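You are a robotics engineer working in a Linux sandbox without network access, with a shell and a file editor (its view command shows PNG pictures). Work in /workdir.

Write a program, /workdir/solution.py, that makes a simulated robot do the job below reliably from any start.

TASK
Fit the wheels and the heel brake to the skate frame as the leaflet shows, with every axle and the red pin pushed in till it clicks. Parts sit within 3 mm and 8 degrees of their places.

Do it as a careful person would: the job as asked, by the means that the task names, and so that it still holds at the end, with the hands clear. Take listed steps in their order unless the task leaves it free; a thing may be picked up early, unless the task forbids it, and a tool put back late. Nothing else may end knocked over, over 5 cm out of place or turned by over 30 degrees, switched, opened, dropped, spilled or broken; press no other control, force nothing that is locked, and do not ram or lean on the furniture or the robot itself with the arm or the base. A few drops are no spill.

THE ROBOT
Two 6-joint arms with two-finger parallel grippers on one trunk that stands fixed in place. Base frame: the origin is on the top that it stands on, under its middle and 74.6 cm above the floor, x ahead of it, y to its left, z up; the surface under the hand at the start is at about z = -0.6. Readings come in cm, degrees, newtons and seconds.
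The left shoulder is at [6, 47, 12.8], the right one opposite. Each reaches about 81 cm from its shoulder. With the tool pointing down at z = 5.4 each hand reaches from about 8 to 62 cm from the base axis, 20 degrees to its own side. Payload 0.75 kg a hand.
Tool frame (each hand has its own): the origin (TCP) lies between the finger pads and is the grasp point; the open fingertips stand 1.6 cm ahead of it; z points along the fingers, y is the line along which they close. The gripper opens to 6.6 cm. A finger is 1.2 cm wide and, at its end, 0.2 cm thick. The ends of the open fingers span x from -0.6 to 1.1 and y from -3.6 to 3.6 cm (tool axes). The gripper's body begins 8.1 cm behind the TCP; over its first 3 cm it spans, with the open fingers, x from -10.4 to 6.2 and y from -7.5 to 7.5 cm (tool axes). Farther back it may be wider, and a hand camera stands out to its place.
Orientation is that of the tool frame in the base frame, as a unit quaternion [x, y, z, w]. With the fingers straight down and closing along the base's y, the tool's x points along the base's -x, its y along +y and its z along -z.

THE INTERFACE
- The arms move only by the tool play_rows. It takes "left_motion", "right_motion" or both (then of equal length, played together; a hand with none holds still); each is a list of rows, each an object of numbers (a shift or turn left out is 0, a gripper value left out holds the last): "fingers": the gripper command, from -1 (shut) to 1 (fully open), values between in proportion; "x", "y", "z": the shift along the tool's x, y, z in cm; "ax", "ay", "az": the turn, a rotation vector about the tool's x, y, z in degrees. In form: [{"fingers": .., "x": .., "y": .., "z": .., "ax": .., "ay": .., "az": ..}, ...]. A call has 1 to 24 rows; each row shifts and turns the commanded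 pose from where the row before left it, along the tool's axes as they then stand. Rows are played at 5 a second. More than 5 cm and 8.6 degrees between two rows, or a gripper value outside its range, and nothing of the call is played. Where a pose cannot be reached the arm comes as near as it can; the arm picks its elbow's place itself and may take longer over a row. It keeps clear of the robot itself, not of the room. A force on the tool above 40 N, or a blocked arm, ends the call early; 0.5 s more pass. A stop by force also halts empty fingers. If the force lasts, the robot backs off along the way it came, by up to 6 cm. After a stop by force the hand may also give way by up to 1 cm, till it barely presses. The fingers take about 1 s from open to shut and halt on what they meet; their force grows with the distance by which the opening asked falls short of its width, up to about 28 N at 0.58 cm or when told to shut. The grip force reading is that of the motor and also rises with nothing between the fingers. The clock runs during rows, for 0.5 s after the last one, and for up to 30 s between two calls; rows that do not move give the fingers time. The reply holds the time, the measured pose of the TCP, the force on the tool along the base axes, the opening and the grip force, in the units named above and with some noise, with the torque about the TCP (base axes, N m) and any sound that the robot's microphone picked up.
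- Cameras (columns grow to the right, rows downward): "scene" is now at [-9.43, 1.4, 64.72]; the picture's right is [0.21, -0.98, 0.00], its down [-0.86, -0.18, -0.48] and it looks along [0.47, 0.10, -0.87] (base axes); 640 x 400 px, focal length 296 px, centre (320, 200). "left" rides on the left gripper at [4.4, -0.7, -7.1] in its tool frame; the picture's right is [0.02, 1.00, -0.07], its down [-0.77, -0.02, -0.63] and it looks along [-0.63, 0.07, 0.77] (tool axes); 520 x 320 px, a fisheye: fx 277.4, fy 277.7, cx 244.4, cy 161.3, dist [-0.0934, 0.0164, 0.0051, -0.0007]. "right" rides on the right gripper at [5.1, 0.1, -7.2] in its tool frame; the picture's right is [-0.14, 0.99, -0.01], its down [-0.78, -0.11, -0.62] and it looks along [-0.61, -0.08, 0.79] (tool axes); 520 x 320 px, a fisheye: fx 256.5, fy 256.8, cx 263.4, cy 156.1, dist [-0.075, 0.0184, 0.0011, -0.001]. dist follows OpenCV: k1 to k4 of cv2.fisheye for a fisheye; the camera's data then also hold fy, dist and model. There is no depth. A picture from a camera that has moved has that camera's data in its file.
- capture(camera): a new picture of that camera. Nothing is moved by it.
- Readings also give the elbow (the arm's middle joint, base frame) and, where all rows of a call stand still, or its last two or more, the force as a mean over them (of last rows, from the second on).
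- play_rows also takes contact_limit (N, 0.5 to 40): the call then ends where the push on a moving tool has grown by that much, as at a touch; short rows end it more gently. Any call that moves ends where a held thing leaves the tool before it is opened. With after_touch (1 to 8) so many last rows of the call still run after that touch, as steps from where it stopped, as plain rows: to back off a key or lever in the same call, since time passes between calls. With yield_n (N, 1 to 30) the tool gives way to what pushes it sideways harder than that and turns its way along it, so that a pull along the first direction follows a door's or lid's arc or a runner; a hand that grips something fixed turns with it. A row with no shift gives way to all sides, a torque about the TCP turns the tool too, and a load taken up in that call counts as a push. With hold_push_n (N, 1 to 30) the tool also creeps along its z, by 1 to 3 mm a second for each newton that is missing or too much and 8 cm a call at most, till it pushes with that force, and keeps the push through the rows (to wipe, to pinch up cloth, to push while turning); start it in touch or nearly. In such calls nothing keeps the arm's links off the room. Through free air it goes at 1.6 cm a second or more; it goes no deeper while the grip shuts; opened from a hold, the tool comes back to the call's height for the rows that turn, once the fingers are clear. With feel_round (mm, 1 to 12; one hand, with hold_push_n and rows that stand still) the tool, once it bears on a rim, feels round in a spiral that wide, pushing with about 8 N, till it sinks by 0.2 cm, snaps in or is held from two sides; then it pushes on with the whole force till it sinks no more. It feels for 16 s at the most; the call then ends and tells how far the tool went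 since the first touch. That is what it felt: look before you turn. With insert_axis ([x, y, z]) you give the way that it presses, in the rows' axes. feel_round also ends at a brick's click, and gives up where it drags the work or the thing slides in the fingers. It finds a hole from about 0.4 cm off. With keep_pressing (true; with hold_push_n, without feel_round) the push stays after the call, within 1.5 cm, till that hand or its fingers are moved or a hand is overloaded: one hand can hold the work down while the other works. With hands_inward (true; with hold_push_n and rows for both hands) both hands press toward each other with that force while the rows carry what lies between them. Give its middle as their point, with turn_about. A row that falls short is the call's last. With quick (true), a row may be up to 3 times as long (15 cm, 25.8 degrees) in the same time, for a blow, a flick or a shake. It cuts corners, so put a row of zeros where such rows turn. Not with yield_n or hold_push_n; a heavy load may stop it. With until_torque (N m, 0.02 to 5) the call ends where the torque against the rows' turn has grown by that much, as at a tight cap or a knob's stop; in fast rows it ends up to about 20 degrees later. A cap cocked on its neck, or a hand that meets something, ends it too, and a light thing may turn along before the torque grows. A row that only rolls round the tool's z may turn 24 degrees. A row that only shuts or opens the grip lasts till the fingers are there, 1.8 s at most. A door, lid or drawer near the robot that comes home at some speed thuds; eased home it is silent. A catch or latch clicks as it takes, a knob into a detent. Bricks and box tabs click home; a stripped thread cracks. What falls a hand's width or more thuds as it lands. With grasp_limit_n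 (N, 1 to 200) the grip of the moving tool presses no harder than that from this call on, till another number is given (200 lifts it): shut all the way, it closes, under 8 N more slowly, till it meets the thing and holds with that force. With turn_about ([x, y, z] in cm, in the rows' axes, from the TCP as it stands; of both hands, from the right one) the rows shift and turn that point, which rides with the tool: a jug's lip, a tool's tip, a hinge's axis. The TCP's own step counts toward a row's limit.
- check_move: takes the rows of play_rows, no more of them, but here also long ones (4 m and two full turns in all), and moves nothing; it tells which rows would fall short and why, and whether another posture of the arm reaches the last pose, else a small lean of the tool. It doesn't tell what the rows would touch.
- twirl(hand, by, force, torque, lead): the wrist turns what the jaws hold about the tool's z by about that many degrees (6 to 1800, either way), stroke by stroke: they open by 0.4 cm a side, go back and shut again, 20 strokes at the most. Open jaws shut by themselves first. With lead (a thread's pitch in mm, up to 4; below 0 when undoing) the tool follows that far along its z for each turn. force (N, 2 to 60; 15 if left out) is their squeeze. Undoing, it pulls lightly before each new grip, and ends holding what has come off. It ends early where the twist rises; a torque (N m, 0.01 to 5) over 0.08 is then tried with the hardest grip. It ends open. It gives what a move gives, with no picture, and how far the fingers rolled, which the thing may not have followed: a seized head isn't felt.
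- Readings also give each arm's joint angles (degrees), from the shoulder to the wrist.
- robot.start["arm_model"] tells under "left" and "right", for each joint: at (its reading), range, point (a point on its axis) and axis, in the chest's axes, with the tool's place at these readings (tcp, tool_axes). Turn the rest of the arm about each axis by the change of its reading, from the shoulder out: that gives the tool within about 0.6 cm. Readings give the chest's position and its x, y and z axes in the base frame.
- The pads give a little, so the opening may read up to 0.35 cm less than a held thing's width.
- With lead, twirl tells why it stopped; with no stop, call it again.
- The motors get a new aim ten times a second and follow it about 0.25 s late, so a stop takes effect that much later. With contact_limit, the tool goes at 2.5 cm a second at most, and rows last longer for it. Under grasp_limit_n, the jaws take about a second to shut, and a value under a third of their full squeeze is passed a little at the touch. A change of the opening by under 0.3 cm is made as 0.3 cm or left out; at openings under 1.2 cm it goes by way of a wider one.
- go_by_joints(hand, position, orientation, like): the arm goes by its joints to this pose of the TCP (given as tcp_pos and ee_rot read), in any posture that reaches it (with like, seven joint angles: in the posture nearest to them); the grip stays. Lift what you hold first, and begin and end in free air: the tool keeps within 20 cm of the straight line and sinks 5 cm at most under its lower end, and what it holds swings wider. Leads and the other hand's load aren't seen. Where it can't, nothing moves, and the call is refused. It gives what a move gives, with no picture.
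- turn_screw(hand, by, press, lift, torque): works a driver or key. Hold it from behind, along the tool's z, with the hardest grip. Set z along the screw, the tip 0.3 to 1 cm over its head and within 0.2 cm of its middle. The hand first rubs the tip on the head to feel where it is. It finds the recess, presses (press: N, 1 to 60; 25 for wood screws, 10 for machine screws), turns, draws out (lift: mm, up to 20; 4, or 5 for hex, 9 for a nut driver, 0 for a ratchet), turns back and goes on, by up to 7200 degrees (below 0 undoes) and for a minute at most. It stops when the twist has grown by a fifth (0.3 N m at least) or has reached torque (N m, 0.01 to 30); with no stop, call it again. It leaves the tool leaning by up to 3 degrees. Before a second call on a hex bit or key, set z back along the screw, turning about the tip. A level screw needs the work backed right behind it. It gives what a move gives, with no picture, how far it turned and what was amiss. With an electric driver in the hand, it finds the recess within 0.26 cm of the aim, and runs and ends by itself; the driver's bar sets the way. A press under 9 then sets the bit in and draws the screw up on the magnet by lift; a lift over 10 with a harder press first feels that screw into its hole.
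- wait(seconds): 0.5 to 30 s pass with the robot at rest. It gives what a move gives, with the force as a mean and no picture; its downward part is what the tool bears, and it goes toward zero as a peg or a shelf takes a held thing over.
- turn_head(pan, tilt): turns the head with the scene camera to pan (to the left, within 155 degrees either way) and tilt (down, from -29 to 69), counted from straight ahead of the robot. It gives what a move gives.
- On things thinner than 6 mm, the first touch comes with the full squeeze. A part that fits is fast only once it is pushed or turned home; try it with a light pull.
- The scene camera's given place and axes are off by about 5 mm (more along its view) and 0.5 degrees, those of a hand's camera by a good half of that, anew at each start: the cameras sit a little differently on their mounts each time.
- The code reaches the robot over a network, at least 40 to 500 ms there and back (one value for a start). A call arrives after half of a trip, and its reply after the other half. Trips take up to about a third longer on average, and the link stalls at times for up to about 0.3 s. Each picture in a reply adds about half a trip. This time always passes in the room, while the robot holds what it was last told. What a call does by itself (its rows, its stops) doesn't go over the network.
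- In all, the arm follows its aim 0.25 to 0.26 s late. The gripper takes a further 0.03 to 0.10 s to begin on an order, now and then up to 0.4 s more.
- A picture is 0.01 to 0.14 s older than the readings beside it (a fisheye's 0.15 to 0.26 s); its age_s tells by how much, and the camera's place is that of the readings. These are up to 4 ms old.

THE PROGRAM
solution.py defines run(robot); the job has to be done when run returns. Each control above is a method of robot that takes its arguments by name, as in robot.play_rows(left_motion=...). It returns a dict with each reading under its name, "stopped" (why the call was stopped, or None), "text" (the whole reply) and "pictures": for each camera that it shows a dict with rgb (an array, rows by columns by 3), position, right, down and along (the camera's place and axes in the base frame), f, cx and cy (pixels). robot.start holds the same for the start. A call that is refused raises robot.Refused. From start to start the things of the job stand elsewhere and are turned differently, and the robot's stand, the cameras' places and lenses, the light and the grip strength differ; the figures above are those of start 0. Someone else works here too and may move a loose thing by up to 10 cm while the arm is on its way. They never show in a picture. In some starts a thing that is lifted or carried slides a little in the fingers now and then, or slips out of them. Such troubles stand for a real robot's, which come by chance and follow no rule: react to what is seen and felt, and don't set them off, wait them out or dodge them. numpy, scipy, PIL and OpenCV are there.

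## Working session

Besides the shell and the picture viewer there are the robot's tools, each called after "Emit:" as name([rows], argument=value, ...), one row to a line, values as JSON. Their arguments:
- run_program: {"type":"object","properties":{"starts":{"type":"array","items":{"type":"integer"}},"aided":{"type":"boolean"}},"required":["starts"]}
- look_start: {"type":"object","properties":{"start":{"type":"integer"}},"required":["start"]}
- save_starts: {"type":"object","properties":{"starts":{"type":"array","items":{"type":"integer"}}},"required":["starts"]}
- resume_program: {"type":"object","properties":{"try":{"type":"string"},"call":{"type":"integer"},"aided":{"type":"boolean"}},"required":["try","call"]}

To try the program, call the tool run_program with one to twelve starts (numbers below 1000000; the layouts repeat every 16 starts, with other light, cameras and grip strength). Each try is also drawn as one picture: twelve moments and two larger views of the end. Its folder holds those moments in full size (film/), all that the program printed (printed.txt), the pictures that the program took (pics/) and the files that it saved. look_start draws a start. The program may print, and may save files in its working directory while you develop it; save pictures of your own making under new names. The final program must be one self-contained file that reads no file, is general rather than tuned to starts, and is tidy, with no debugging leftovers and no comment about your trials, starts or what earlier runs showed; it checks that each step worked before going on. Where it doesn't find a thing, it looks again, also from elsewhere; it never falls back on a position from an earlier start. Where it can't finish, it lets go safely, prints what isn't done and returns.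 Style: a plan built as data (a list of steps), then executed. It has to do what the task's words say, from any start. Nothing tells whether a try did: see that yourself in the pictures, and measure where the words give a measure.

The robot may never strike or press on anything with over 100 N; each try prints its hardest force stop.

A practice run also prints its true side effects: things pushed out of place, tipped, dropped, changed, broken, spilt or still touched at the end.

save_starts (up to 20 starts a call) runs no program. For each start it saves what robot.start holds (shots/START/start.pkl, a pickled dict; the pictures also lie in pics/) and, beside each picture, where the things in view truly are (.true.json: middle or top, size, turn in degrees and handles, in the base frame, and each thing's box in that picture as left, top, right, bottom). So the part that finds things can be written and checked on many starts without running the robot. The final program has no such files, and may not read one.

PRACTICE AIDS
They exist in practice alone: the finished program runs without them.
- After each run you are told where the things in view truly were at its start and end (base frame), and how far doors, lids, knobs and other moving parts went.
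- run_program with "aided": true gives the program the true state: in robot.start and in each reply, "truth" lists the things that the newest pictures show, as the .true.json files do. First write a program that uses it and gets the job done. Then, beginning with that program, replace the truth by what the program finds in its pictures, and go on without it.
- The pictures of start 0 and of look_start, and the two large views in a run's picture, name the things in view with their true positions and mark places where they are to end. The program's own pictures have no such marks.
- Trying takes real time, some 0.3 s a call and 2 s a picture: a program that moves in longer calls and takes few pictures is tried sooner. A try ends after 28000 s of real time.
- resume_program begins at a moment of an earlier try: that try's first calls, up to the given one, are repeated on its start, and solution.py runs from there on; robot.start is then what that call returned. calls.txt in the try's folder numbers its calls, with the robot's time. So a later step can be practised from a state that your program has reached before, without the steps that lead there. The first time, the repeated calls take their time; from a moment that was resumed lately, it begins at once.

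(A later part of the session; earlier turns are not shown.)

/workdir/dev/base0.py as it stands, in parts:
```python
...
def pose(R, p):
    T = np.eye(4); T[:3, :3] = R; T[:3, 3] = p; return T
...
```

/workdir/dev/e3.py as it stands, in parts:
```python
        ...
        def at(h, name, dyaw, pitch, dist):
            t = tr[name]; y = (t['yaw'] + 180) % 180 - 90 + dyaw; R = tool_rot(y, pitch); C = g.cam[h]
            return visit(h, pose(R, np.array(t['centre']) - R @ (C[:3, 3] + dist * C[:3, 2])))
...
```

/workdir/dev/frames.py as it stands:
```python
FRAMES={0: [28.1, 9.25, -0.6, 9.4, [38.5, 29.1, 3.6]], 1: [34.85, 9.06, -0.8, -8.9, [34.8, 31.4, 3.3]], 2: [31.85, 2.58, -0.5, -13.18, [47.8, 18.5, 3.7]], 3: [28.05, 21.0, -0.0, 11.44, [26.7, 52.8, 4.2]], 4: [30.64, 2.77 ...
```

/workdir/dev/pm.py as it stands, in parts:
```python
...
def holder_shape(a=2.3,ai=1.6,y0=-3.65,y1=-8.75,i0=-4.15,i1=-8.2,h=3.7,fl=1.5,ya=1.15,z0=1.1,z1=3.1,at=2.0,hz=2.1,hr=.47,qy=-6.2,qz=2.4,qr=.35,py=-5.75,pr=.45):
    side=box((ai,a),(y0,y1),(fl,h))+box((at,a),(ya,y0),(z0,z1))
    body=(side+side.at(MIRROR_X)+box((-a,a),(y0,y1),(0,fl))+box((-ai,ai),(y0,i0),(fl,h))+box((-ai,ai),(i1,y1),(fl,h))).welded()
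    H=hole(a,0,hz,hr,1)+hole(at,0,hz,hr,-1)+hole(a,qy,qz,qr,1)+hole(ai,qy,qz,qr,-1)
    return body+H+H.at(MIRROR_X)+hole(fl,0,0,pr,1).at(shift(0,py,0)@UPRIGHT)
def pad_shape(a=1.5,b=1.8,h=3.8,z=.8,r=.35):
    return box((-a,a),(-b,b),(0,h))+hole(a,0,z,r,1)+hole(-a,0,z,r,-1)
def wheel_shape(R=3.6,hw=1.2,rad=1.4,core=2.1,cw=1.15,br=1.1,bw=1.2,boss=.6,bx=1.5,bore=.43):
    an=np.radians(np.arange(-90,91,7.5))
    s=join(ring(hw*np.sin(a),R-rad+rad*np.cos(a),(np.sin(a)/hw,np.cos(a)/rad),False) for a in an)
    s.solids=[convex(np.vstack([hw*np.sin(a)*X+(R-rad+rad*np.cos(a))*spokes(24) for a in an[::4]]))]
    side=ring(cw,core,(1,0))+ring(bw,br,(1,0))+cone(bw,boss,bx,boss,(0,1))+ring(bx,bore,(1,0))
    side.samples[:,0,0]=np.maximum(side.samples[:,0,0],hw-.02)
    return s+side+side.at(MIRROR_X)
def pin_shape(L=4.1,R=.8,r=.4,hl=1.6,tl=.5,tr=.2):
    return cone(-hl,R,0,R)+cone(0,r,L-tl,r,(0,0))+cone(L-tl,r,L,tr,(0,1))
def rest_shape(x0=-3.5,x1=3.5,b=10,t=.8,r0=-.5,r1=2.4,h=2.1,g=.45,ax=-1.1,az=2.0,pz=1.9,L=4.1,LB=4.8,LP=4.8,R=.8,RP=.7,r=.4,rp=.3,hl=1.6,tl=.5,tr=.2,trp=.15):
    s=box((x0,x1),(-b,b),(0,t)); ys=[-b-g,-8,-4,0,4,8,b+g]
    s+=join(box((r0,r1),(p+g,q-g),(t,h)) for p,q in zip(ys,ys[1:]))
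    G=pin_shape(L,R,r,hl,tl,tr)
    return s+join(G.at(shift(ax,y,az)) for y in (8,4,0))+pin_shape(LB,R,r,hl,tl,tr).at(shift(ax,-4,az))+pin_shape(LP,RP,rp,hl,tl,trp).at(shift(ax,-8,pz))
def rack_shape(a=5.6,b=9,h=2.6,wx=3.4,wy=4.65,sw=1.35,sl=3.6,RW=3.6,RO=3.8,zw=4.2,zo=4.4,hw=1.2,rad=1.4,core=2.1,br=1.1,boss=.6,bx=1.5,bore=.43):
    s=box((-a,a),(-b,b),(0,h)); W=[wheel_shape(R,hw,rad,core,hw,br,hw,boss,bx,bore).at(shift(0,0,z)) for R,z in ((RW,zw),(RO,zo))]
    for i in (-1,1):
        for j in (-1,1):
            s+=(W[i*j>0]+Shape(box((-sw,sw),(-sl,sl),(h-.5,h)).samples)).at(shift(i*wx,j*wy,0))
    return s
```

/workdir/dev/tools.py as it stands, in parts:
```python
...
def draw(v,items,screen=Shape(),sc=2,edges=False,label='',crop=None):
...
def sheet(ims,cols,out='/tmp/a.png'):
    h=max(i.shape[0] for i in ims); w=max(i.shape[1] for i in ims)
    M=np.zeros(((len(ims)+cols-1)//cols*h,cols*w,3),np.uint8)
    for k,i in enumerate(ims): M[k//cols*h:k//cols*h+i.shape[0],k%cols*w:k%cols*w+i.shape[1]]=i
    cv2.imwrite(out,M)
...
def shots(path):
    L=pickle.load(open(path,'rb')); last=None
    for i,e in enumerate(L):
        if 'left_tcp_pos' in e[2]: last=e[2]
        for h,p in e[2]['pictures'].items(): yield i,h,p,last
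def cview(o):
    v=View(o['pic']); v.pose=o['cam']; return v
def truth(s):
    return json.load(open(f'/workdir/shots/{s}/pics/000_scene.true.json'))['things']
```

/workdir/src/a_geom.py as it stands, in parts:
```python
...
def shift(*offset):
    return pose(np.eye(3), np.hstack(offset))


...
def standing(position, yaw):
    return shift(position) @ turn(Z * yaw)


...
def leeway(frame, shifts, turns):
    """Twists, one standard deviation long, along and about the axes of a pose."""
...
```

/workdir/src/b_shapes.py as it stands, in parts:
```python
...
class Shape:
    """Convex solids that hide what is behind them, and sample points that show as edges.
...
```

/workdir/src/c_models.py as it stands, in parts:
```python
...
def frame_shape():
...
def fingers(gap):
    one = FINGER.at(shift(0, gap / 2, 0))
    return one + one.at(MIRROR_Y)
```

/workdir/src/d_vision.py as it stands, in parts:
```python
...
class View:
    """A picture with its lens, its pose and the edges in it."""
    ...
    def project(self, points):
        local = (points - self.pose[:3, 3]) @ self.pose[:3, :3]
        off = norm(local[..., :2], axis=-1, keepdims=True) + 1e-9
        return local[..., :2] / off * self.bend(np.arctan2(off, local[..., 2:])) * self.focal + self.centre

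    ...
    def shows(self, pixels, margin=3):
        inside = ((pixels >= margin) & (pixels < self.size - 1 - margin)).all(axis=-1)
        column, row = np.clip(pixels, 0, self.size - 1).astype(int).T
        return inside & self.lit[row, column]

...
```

View /workdir/start0/pics/000_scene.png

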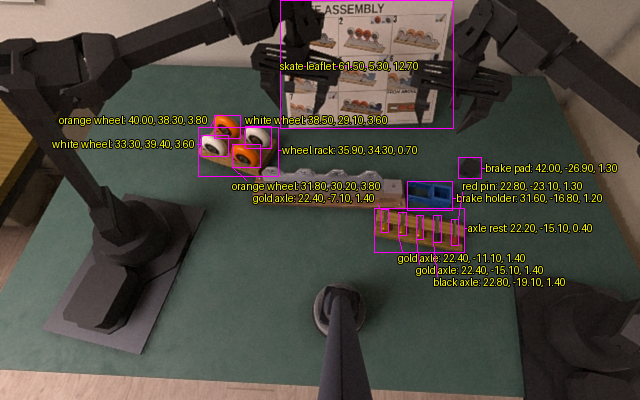

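```bash
cd /workdir && cat dev/e3.py dev/errfit.py; cat shots/0/pics/000_scene.true.json | head -c 3500; ls runs/006_start1 runs/006_start1/pics | head -120; python -c "
import pickle
s=pickle.load(open('shots/0/start.pkl','rb'))
print(s['arm_model']); print({k:v for k,v in s.items() if k not in('pictures','arm_model','text')})
print({k:v for k,v in s['pictures']['left'].items() if k!='rgb'})
"
```

```text
def run(robot):
    g = Rig(robot); g.err = lambda h: None
    tr = {}
    for t in robot.start['truth']: tr.setdefault(t['name'], t)
    rng = np.random.default_rng(int(robot.start['left_tcp_pos'][0] * 100))
    try:
        g.go('left', pose(tool_rot(), [25, 45, 25])); g.go('right', pose(tool_rot(), [25, -45, 25]))
        g.call('turn_head', pan=0, tilt=58); r = g.call('capture', camera='scene')
        for t in r['truth'][::-1]: tr[t['name']] = t
        f = min(FRAMES.values(), key=lambda f: np.linalg.norm(np.subtract(f[4], tr['white wheel']['centre'])[:2]))
        yaw = f[3]; F = pose(rot([0, 0, yaw]), f[:3])
        def visit(h, T, up=17):
            K = Kin(robot.start, h); q = K.ik(T, np.array(g.last[h + '_joint angles'])[K.idx])
            U = T.copy(); U[2, 3] = max(U[2, 3], up)
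            if q is None or not 15 < q[4] < 115 or K.ik(U, q) is None: return False
            A = g.cmd[h].copy(); A[2, 3] = max(A[2, 3], up); g.go(h, A, 4); g.go(h, U, 4); g.go(h, T)
            if np.linalg.norm(g.meas(h)[:3, 3] - T[:3, 3]) > 1.2: g.cmd[h] = g.meas(h)
            g.call('wait', seconds=0.5); g.call('capture', camera=h); return True
        def at(h, name, dyaw, pitch, dist):
            t = tr[name]; y = (t['yaw'] + 180) % 180 - 90 + dyaw; R = tool_rot(y, pitch); C = g.cam[h]
            return visit(h, pose(R, np.array(t['centre']) - R @ (C[:3, 3] + dist * C[:3, 2])))
        for h, s in (('left', 1), ('right', -1)):
            g.go(h, pose(tool_rot(0, -20), [25, 45 * s, 22]))
            for o in (.4, -.1, -.55, -1, 1):
                g.call('play_rows', **{h + '_motion': [{'fingers': o}, {}, {}]}); g.call('capture', camera=h)
            n = 0
            for k in range(200):
                if n >= 16: break
                if n % 2: T = pose(tool_rot(rng.uniform(-30, 30), rng.uniform(-5, 35), -s * rng.uniform(-10, 45)), [rng.uniform(-12, -6), rng.uniform(-18, 14), rng.uniform(8, 11)])
                else: T = pose(tool_rot(-s * rng.uniform(60, 110), rng.uniform(-15, 35), rng.uniform(-15, 15)), [rng.uniform(-3, 1), rng.uniform(-20, 14), rng.uniform(10.5, 13)])
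                n += visit(h, F @ T, 14)
            if h == 'left':
                for a in ((0, 0, 21), (-90, 0, 21), (-90, -20, 18), (-45, 10, 22)): at(h, 'wheel rack', *a)
                at(h, 'white wheel', -90, 0, 14); at(h, 'orange wheel', -60, 0, 14)
            else:
                for a in ((0, 0, 14), (90, 0, 14), (90, -20, 12), (45, 15, 14)): at(h, 'brake holder', *a)
                for a in ((0, 10, 13), (70, 0, 13)): at(h, 'brake pad', *a)
                for a in ((0, 0, 15), (0, 25, 15), (70, 0, 14)): at(h, 'axle rest', *a)
                at(h, 'red pin', 0, 15, 13); at(h, 'red pin', 80, 25, 13)
            A = g.cmd[h].copy(); A[2, 3] = 20; g.go(h, A)
            g.go(h, pose(tool_rot(), [25, 45 * s, 25]))
        for pan, tilt in ((30, 55), (-30, 55), (0, 45), (0, 68)):
            g.call('turn_head', pan=pan, tilt=tilt); g.call('capture', camera='scene')
    finally:
        g.save()
import sys; sys.path.insert(0,'/workdir/dev')
from base0 import Kin
exec(open('/workdir/dev/tools.py').read()); exec(open('/workdir/dev/frames.py').read())
from scipy.optimize import least_squares
D=pickle.load(open('/workdir/dev/D.pkl','rb'))
def grav(K,q):
    T=np.eye(4);A=[];P=[]
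    for d,a,p in zip(q-K.at,K.ax,K.pt):
        A.append(T[:3,:3]@a);P.append(carry(T,p));T=T@turn(a*d,p)
    T=T@K.T0
    ms=[(1,.8,.5*(P[1]+P[2])),(2,.75,P[3]),(4,.75,.6*P[4]+.4*T[:3,3])]
    return np.array([sum(m*np.cross(c-P[j],-Z)@A[j]*.0981 for k,m,c in ms if k>=j) for j in range(6)])

for s in D:
    st=pickle.load(open(f'/workdir/shots/{s}/start.pkl','rb')); F0=standing(FRAMES[s][:3],FRAMES[s][3])
    for h in ('left','right'):
        K=Kin(st,h); d=[(x[2][K.idx],x[3],x[4],grav(K,x[2][K.idx])) for x in D[s] if x[1]==h]
        p=st['pictures'][h]; C=carry(inv(rpose(st,h)),p['position'])
        for name,sig in (('scale',[3]*6+[.3]*3+[.4]*3+[1,1,.3,1e-4,1e-4,.5]+[.05]+[1e-4]*5),('tilt',[3]*6+[.3]*3+[.4]*3+[1,1,.3,1,1,.5]+[.05]+[.5]*5)):
            sig=np.array(sig)
            def res(z):
                x=z*sig; r=[]
                for q,T,Fo,g in d:
                    c=carry(T,C); Fo=pose(Fo[:3,:3],c+(Fo[:3,3]-c)*(1+x[18]))
                    Tt=K.fk(q+x[:6]+x[18:24]*g)@inv(K.fk(q))@T@moved(np.eye(4),x[6:12])
                    r.append(difference(moved(F0,x[12:18])@inv(Fo)@T,Tt)/[.03,.03,.03,.1,.1,.1])
                return np.r_[np.ravel(r),z]
            z=np.zeros(24)
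            for it in range(4):
                r=res(z); J=np.array([(res(z+1e-4*e)-r)/1e-4 for e in np.eye(24)]).T; w=np.ones(len(r))
                if it>1: w[:-24]=1/(1+(r[:-24]/3)**2)
                z-=np.linalg.solve((J.T*w)@J,(J.T*w)@r)
            r=res(z)[:-24].reshape(-1,6)*[.03,.03,.03,.1,.1,.1]; x=z*sig
            print(s,h[0],name,'rms',np.sqrt((r**2).mean(0)),'dq',x[:6],'cam',x[6:12],'F',x[12:18],'pitch %.3f'%(7.9*(1+x[18])),x[19:23] if name=='tilt' else '')
{"time_s": 0.0, "things": [{"name": "white wheel", "centre": [38.5, 29.1, 3.6], "size": [7.2, 7.2, 3.0], "yaw": 81.0, "tilt": 90, "foot_top_z": [-0.5, 7.6], "box": [245, 126, 271, 148]}, {"name": "orange wheel", "centre": [31.8, 30.2, 3.8], "size": [7.6, 7.6, 3.0], "yaw": 81.0, "tilt": 90, "foot_top_z": [-0.3, 7.9], "box": [232, 144, 260, 167]}, {"name": "orange wheel", "centre": [40.0, 38.3, 3.8], "size": [7.6, 7.6, 3.0], "yaw": -100.0, "tilt": 90, "foot_top_z": [-0.1, 7.7], "box": [214, 115, 240, 138]}, {"name": "white wheel", "centre": [33.3, 39.4, 3.6], "size": [7.2, 7.2, 3.0], "yaw": 81.0, "tilt": 90, "foot_top_z": [-0.5, 7.6], "box": [201, 135, 228, 156]}, {"name": "brake holder", "centre": [31.6, -16.8, 1.2], "size": [9.9, 3.7, 4.6], "yaw": -91.0, "tilt": 90, "foot_top_z": [-0.6, 3.1], "box": [407, 181, 452, 210]}, {"name": "brake pad", "centre": [42.0, -26.9, 1.3], "size": [3.6, 3.8, 3.0], "yaw": -109.0, "tilt": 90, "foot_top_z": [-0.6, 3.2], "box": [458, 157, 481, 178]}, {"name": "gold axle", "centre": [22.4, -7.1, 1.4], "size": [1.6, 1.6, 5.7], "yaw": -90.0, "tilt": 90, "foot_top_z": [0.6, 2.2], "box": [381, 209, 388, 232]}, {"name": "gold axle", "centre": [22.4, -11.1, 1.4], "size": [1.6, 1.6, 5.7], "yaw": -90.0, "tilt": 90, "foot_top_z": [0.6, 2.2], "box": [398, 212, 406, 235]}, {"name":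 "gold axle", "centre": [22.4, -15.1, 1.4], "size": [1.6, 1.6, 5.7], "yaw": -90.0, "tilt": 90, "foot_top_z": [0.6, 2.2], "box": [416, 215, 423, 239]}, {"name": "black axle", "centre": [22.8, -19.1, 1.4], "size": [1.6, 1.6, 6.4], "yaw": -90.0, "tilt": 90, "foot_top_z": [0.6, 2.2], "box": [433, 215, 441, 242]}, {"name": "red pin", "centre": [22.8, -23.1, 1.3], "size": [1.4, 1.4, 6.4], "yaw": -90.0, "tilt": 90, "foot_top_z": [0.6, 2.0], "box": [451, 219, 458, 245]}, {"name": "axle rest", "centre": [22.2, -15.1, 0.4], "size": [20.0, 7.0, 2.1], "yaw": -90.0, "tilt": 0, "foot_top_z": [-0.6, 1.5], "box": [374, 208, 464, 252]}, {"name": "wheel rack", "centre": [35.9, 34.3, 0.7], "size": [18.0, 11.2, 2.6], "yaw": -99.0, "tilt": 0, "foot_top_z": [-0.6, 2.0], "box": [198, 127, 278, 176]}, {"name": "skate leaflet", "centre": [61.5, 5.3, 12.7], "size": [42.0, 19.3, 26.5], "yaw": -75.0, "tilt": 0, "foot_top_z": [-0.6, 25.9], "box": [280, 0, 453, 128]}]}runs/006_start1:
calls.txt
film
film.png
log.pkl
pics
printed.txt
solution.py

runs/006_start1/pics:
000_left.json
000_left.png
000_right.json
000_right.png
000_scene.json
000_scene.png
005_scene.json
005_scene.png
008_left.json
008_left.png
011_left.json
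011_left.png
013_left.json
013_left.png
015_left.json
015_left.png
018_left.json
018_left.png
024_left.json
024_left.png
030_left.json
030_left.png
036_left.json
036_left.png
042_left.json
042_left.png
048_left.json
048_left.png
054_left.json
054_left.png
060_left.json
060_left.png
066_left.json
066_left.png
072_left.json
072_left.png
078_left.json
078_left.png
084_left.json
084_left.png
090_left.json
090_left.png
096_left.json
096_left.png
102_left.json
102_left.png
108_left.json
108_left.png
114_left.json
114_left.png
120_left.json
120_left.png
126_left.json
126_left.png
131_left.json
131_left.png
137_left.json
137_left.png
143_left.json
143_left.png
148_left.json
148_left.png
154_right.json
154_right.png
157_right.json
157_right.png
159_right.json
159_right.png
161_right.json
161_right.png
163_right.json
163_right.png
169_right.json
169_right.png
174_right.json
174_right.png
180_right.json
180_right.png
186_right.json
186_right.png
191_right.json
191_right.png
197_right.json
197_right.png
202_right.json
202_right.png
208_right.json
208_right.png
213_right.json
213_right.png
219_right.json
219_right.png
224_right.json
224_right.png
230_right.json
230_right.png
235_right.json
235_right.png
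241_right.json
241_right.png
246_right.json
246_right.png
251_right.json
251_right.png
257_right.json
257_right.png
262_right.json
262_right.png
268_right.json
268_right.png
{'left': {'at': [50.87, 11.42, 0.0, 73.89, 0.08, 96.0, 50.54], 'range': [[-175.0, 175.0], [-104.0, 70.0], [0.0, 0.0], [2.0, 178.0], [-175.0, 175.0], [-105.0, 126.0], [-175.0, 175.0]], 'point': [[6.0, 47.0, -4.8], [6.0, 47.0, 0.0], [6.0, 47.0, 0.0], [13.43, 37.86, 28.23], [26.01, 22.4, 29.87], [32.3, 14.67, 30.69], [32.14, 14.85, 20.21]], 'axis': [[0.0, 0.0, -1.0], [0.7757, 0.6311, 0.0], [0.0, 0.0, 0.0], [0.7757, 0.6311, 0.0], [-0.6289, 0.7731, -0.0818], [0.7758, 0.631, -0.0014], [0.0155, -0.0168, 0.9997]], 'slides': [False, False, False, False, False, False, False], 'tcp': [32.0, 15.01, 10.72], 'tool_axes': [[-0.9999, 0.0049, 0.0147], [0.0052, 0.9998, 0.0167], [-0.0147, 0.0168, -0.9998]]}, 'right': {'at': [52.46, 19.19, 0.0, 62.77, 0.07, 99.36, 51.91], 'range': [[-175.0, 175.0], [-104.0, 70.0], [0.0, 0.0], [2.0, 178.0], [-175.0, 175.0], [-105.0, 126.0], [-175.0, 175.0]], 'point': [[6.0, -47.0, -4.8], [6.0, -47.0, 0.0], [6.0, -47.0, 0.0], [15.44, -34.72, 26.38], [27.5, -19.02, 29.17], [33.54, -11.17, 30.57], [33.38, -11.35, 20.1]], 'axis': [[0.0, 0.0, 1.0], [-0.7929, 0.6093, 0.0], [0.0, 0.0, 0.0], [-0.7929, 0.6093, 0.0], [0.6033, 0.7851, 0.1398], [-0.793, 0.6092, 0.0012], [-0.015, -0.0176, -0.9997]], 'slides': [False, False, False, False, False, False, False], 'tcp': [33.24, -11.52, 10.6], 'tool_axes': [[-0.9999, -0.0089, 0.0144], [-0.0091, 0.9998, -0.0174], [-0.0142, -0.0175, -0.9997]]}}
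{'stopped': None, 'time_s': 0.0, 'left_tcp_pos': [32.0, 15.0, 23.53], 'left_ee_rot': [0.003, 1.0, 0.009, -0.007], 'left_force': [0.5, -0.8, -0.5], 'left_ft_torque': [0.0, 0.01, 0.0], 'left_finger_gap': 6.59, 'left_gripper_force': 0.1, 'left_joint angles': [50.9, 11.4, 0.0, 73.9, 0.1, 96.0, 50.5], 'left_elbow': [13.39, 37.91, 40.99], 'right_tcp_pos': [33.23, -11.51, 23.41], 'right_ee_rot': [-0.005, 1.0, -0.009, -0.007], 'right_force': [0.3, -0.3, 0.9], 'right_ft_torque': [0.04, 0.02, 0.03], 'right_finger_gap': 6.59, 'right_gripper_force': 0.0, 'right_joint angles': [52.5, 19.2, 0.0, 62.8, 0.1, 99.4, 51.9], 'right_elbow': [15.39, -34.71, 39.18], 'chest position': [0.0, -0.0, 12.8], 'chest axes': [[1.0, 0.0, 0.0], [0.0, 1.0, 0.0], [0.0, 0.0, 1.0]], 'head pan, tilt': [12.1, 61.0]}
{'position': array([27.56, 14.26, 30.62]), 'right': array([-0.0165,  0.9963,  0.0839]), 'down': array([ 0.7801, -0.0396,  0.6244]), 'along': array([ 0.6255,  0.0758, -0.7766]), 'f': 277.4, 'cx': 244.4, 'cy': 161.3, 'fy': 277.7, 'dist': array([-0.0934,  0.0164,  0.0051, -0.0007]), 'model': 'fisheye', 'age_s': 0.237}
```

```bash
cd /workdir && cat > /tmp/t.py <<'E'
exec(open('/workdir/dev/tools.py').read())
V=pickle.load(open('dev/V.pkl','rb'))
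ims=[]
s=4
T=truth(s)
def tp(t): return standing(t['centre'],t['yaw']+90)
sh={'white wheel':wheel_shape(3.6),'orange wheel':wheel_shape(3.8),'brake holder':holder_shape().at(shift(0,-2.7,-1.84)),'brake pad':pad_shape().at(shift(0,0,-1.9)),'gold axle':pin_shape(.78,.37,4.12).at(shift(-1.27,0,0)),'black axle':pin_shape(.78,.37,4.84).at(shift(-1.63,0,0)),'red pin':pin_shape(.67,.25,4.84).at(shift(-1.63,0,0)),'axle rest':rest_shape().at(shift(0,0,-1.03)),'wheel rack':rack_shape().at(shift(0,0,-1.28))}
FR=frame_shape()
sel=[o for o in V if o['s']==s and ((o['h']=='left' and o['n'] in (6,7,22,23)) or (o['h']=='right' and o['n'] in (7,22,23,26,29)))]
for o in sel:
    v=cview(o); scr=fingers(o['gap']).at(o['tool']); items=[scr]; lab=''
    if o['n']<22: items.append(FR.at(o['F']))
    else:
      for t in T:
        if t['name'] in sh and norm(v.pose[:3,3]-t['centre'])<26 and v.shows(v.project(np.array([t['centre']])),30)[0]:
            g=tp(t); f=v.fit(sh[t['name']],g,leeway(g,.4,(0,0,2)),scr); items.append(sh[t['name']].at(f.pose)); lab+=' %.2f'%f.share
    ims.append(draw(v,items,scr,1.3,label=f"{o['h']} {o['n']}"+lab))
sheet(ims,3)
E
python /tmp/t.py
```

```text
(no output)
```

View /tmp/a.png

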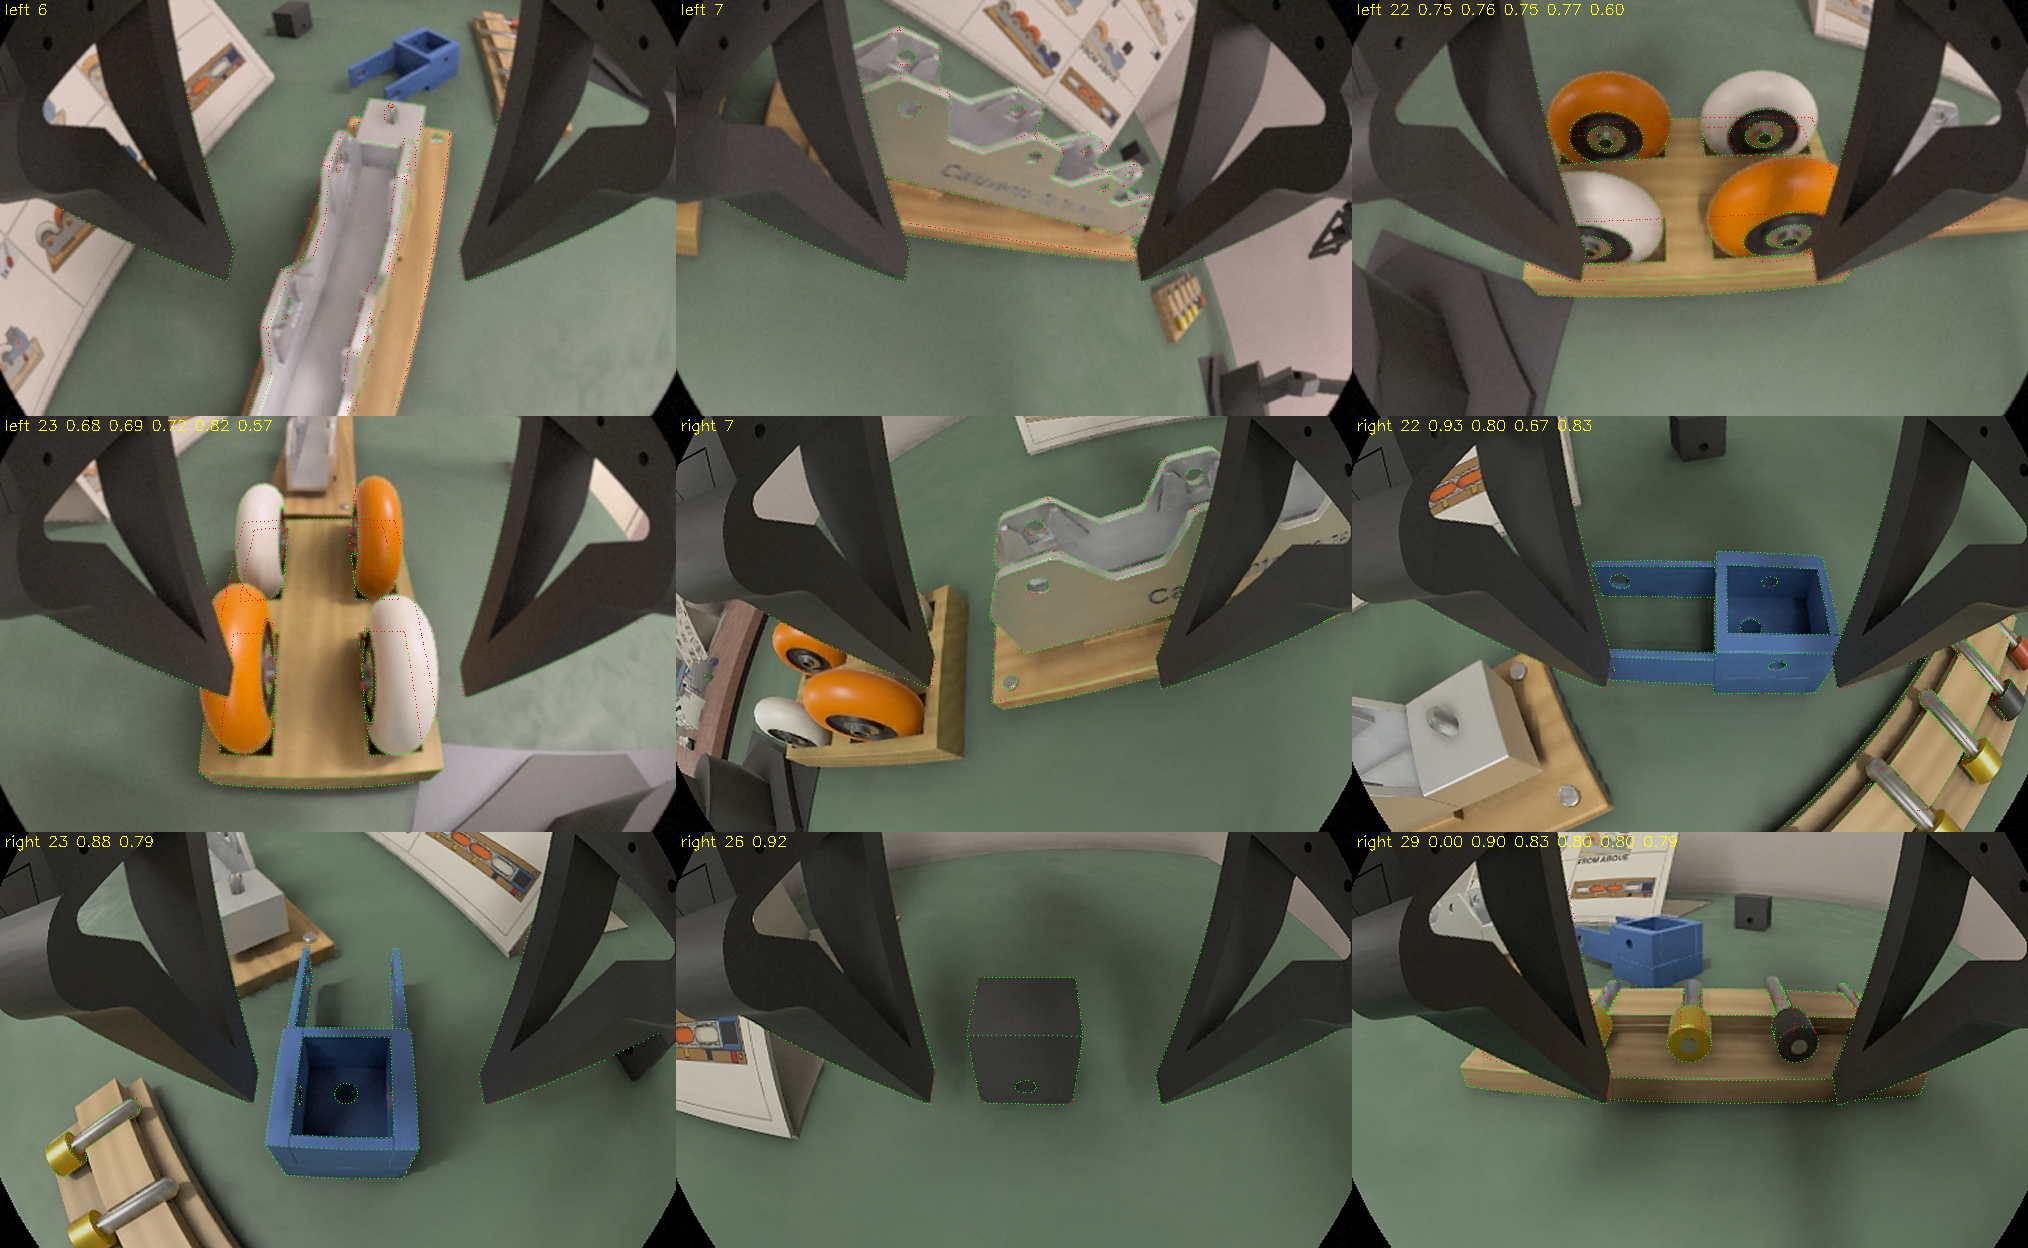

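```bash
cd /workdir && cat > /tmp/t.py <<'E'
exec(open('/workdir/dev/tools.py').read())
ims=[]
for s in (1,4,6,8,10):
    P=[p for i,h,p,l in shots(f'runs/006_start{s}/log.pkl') if h=='scene']
    pickle.dump(P,open(f'dev/scene{s}.pkl','wb'))
    print(s,len(P))
    t=[t for t in truth(s) if 'leaf' in t['name']][0]; print(t)
    for k in (1,4):
        if k>=len(P): continue
        v=View(P[k]); g=standing(np.r_[t['centre'][:2],t['foot_top_z'][0]],t['yaw']+90)
        L=box((-9.65,9.65),(-21,21),(0,26.5)); L=Shape(L.samples)
        ims.append(draw(v,[L.at(g)],sc=1,label=str(s)))
sheet(ims,3)
E
python /tmp/t.py
```

```text
1 6
{'name': 'skate leaflet', 'centre': [60.2, 7.9, 12.4], 'size': [42.0, 19.3, 26.5], 'yaw': -81.0, 'tilt': 0, 'foot_top_z': [-0.8, 25.7], 'box': [191, 0, 380, 132]}
4 6
{'name': 'skate leaflet', 'centre': [58.2, -0.1, 13.2], 'size': [42.0, 19.3, 26.5], 'yaw': -92.0, 'tilt': 0, 'foot_top_z': [-0.1, 26.4], 'box': [239, 96, 376, 190]}
6 6
{'name': 'skate leaflet', 'centre': [55.9, 7.7, 13.2], 'size': [42.0, 19.3, 26.5], 'yaw': -81.0, 'tilt': 0, 'foot_top_z': [-0.1, 26.5], 'box': [280, 23, 458, 161]}
8 6
{'name': 'skate leaflet', 'centre': [61.0, 3.2, 12.3], 'size': [42.0, 19.3, 26.5], 'yaw': -104.0, 'tilt': 0, 'foot_top_z': [-0.9, 25.6], 'box': [285, 0, 469, 141]}
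10 6
{'name': 'skate leaflet', 'centre': [62.9, 3.1, 12.4], 'size': [42.0, 19.3, 26.5], 'yaw': -65.0, 'tilt': 0, 'foot_top_z': [-0.8, 25.7], 'box': [251, 0, 410, 142]}
```

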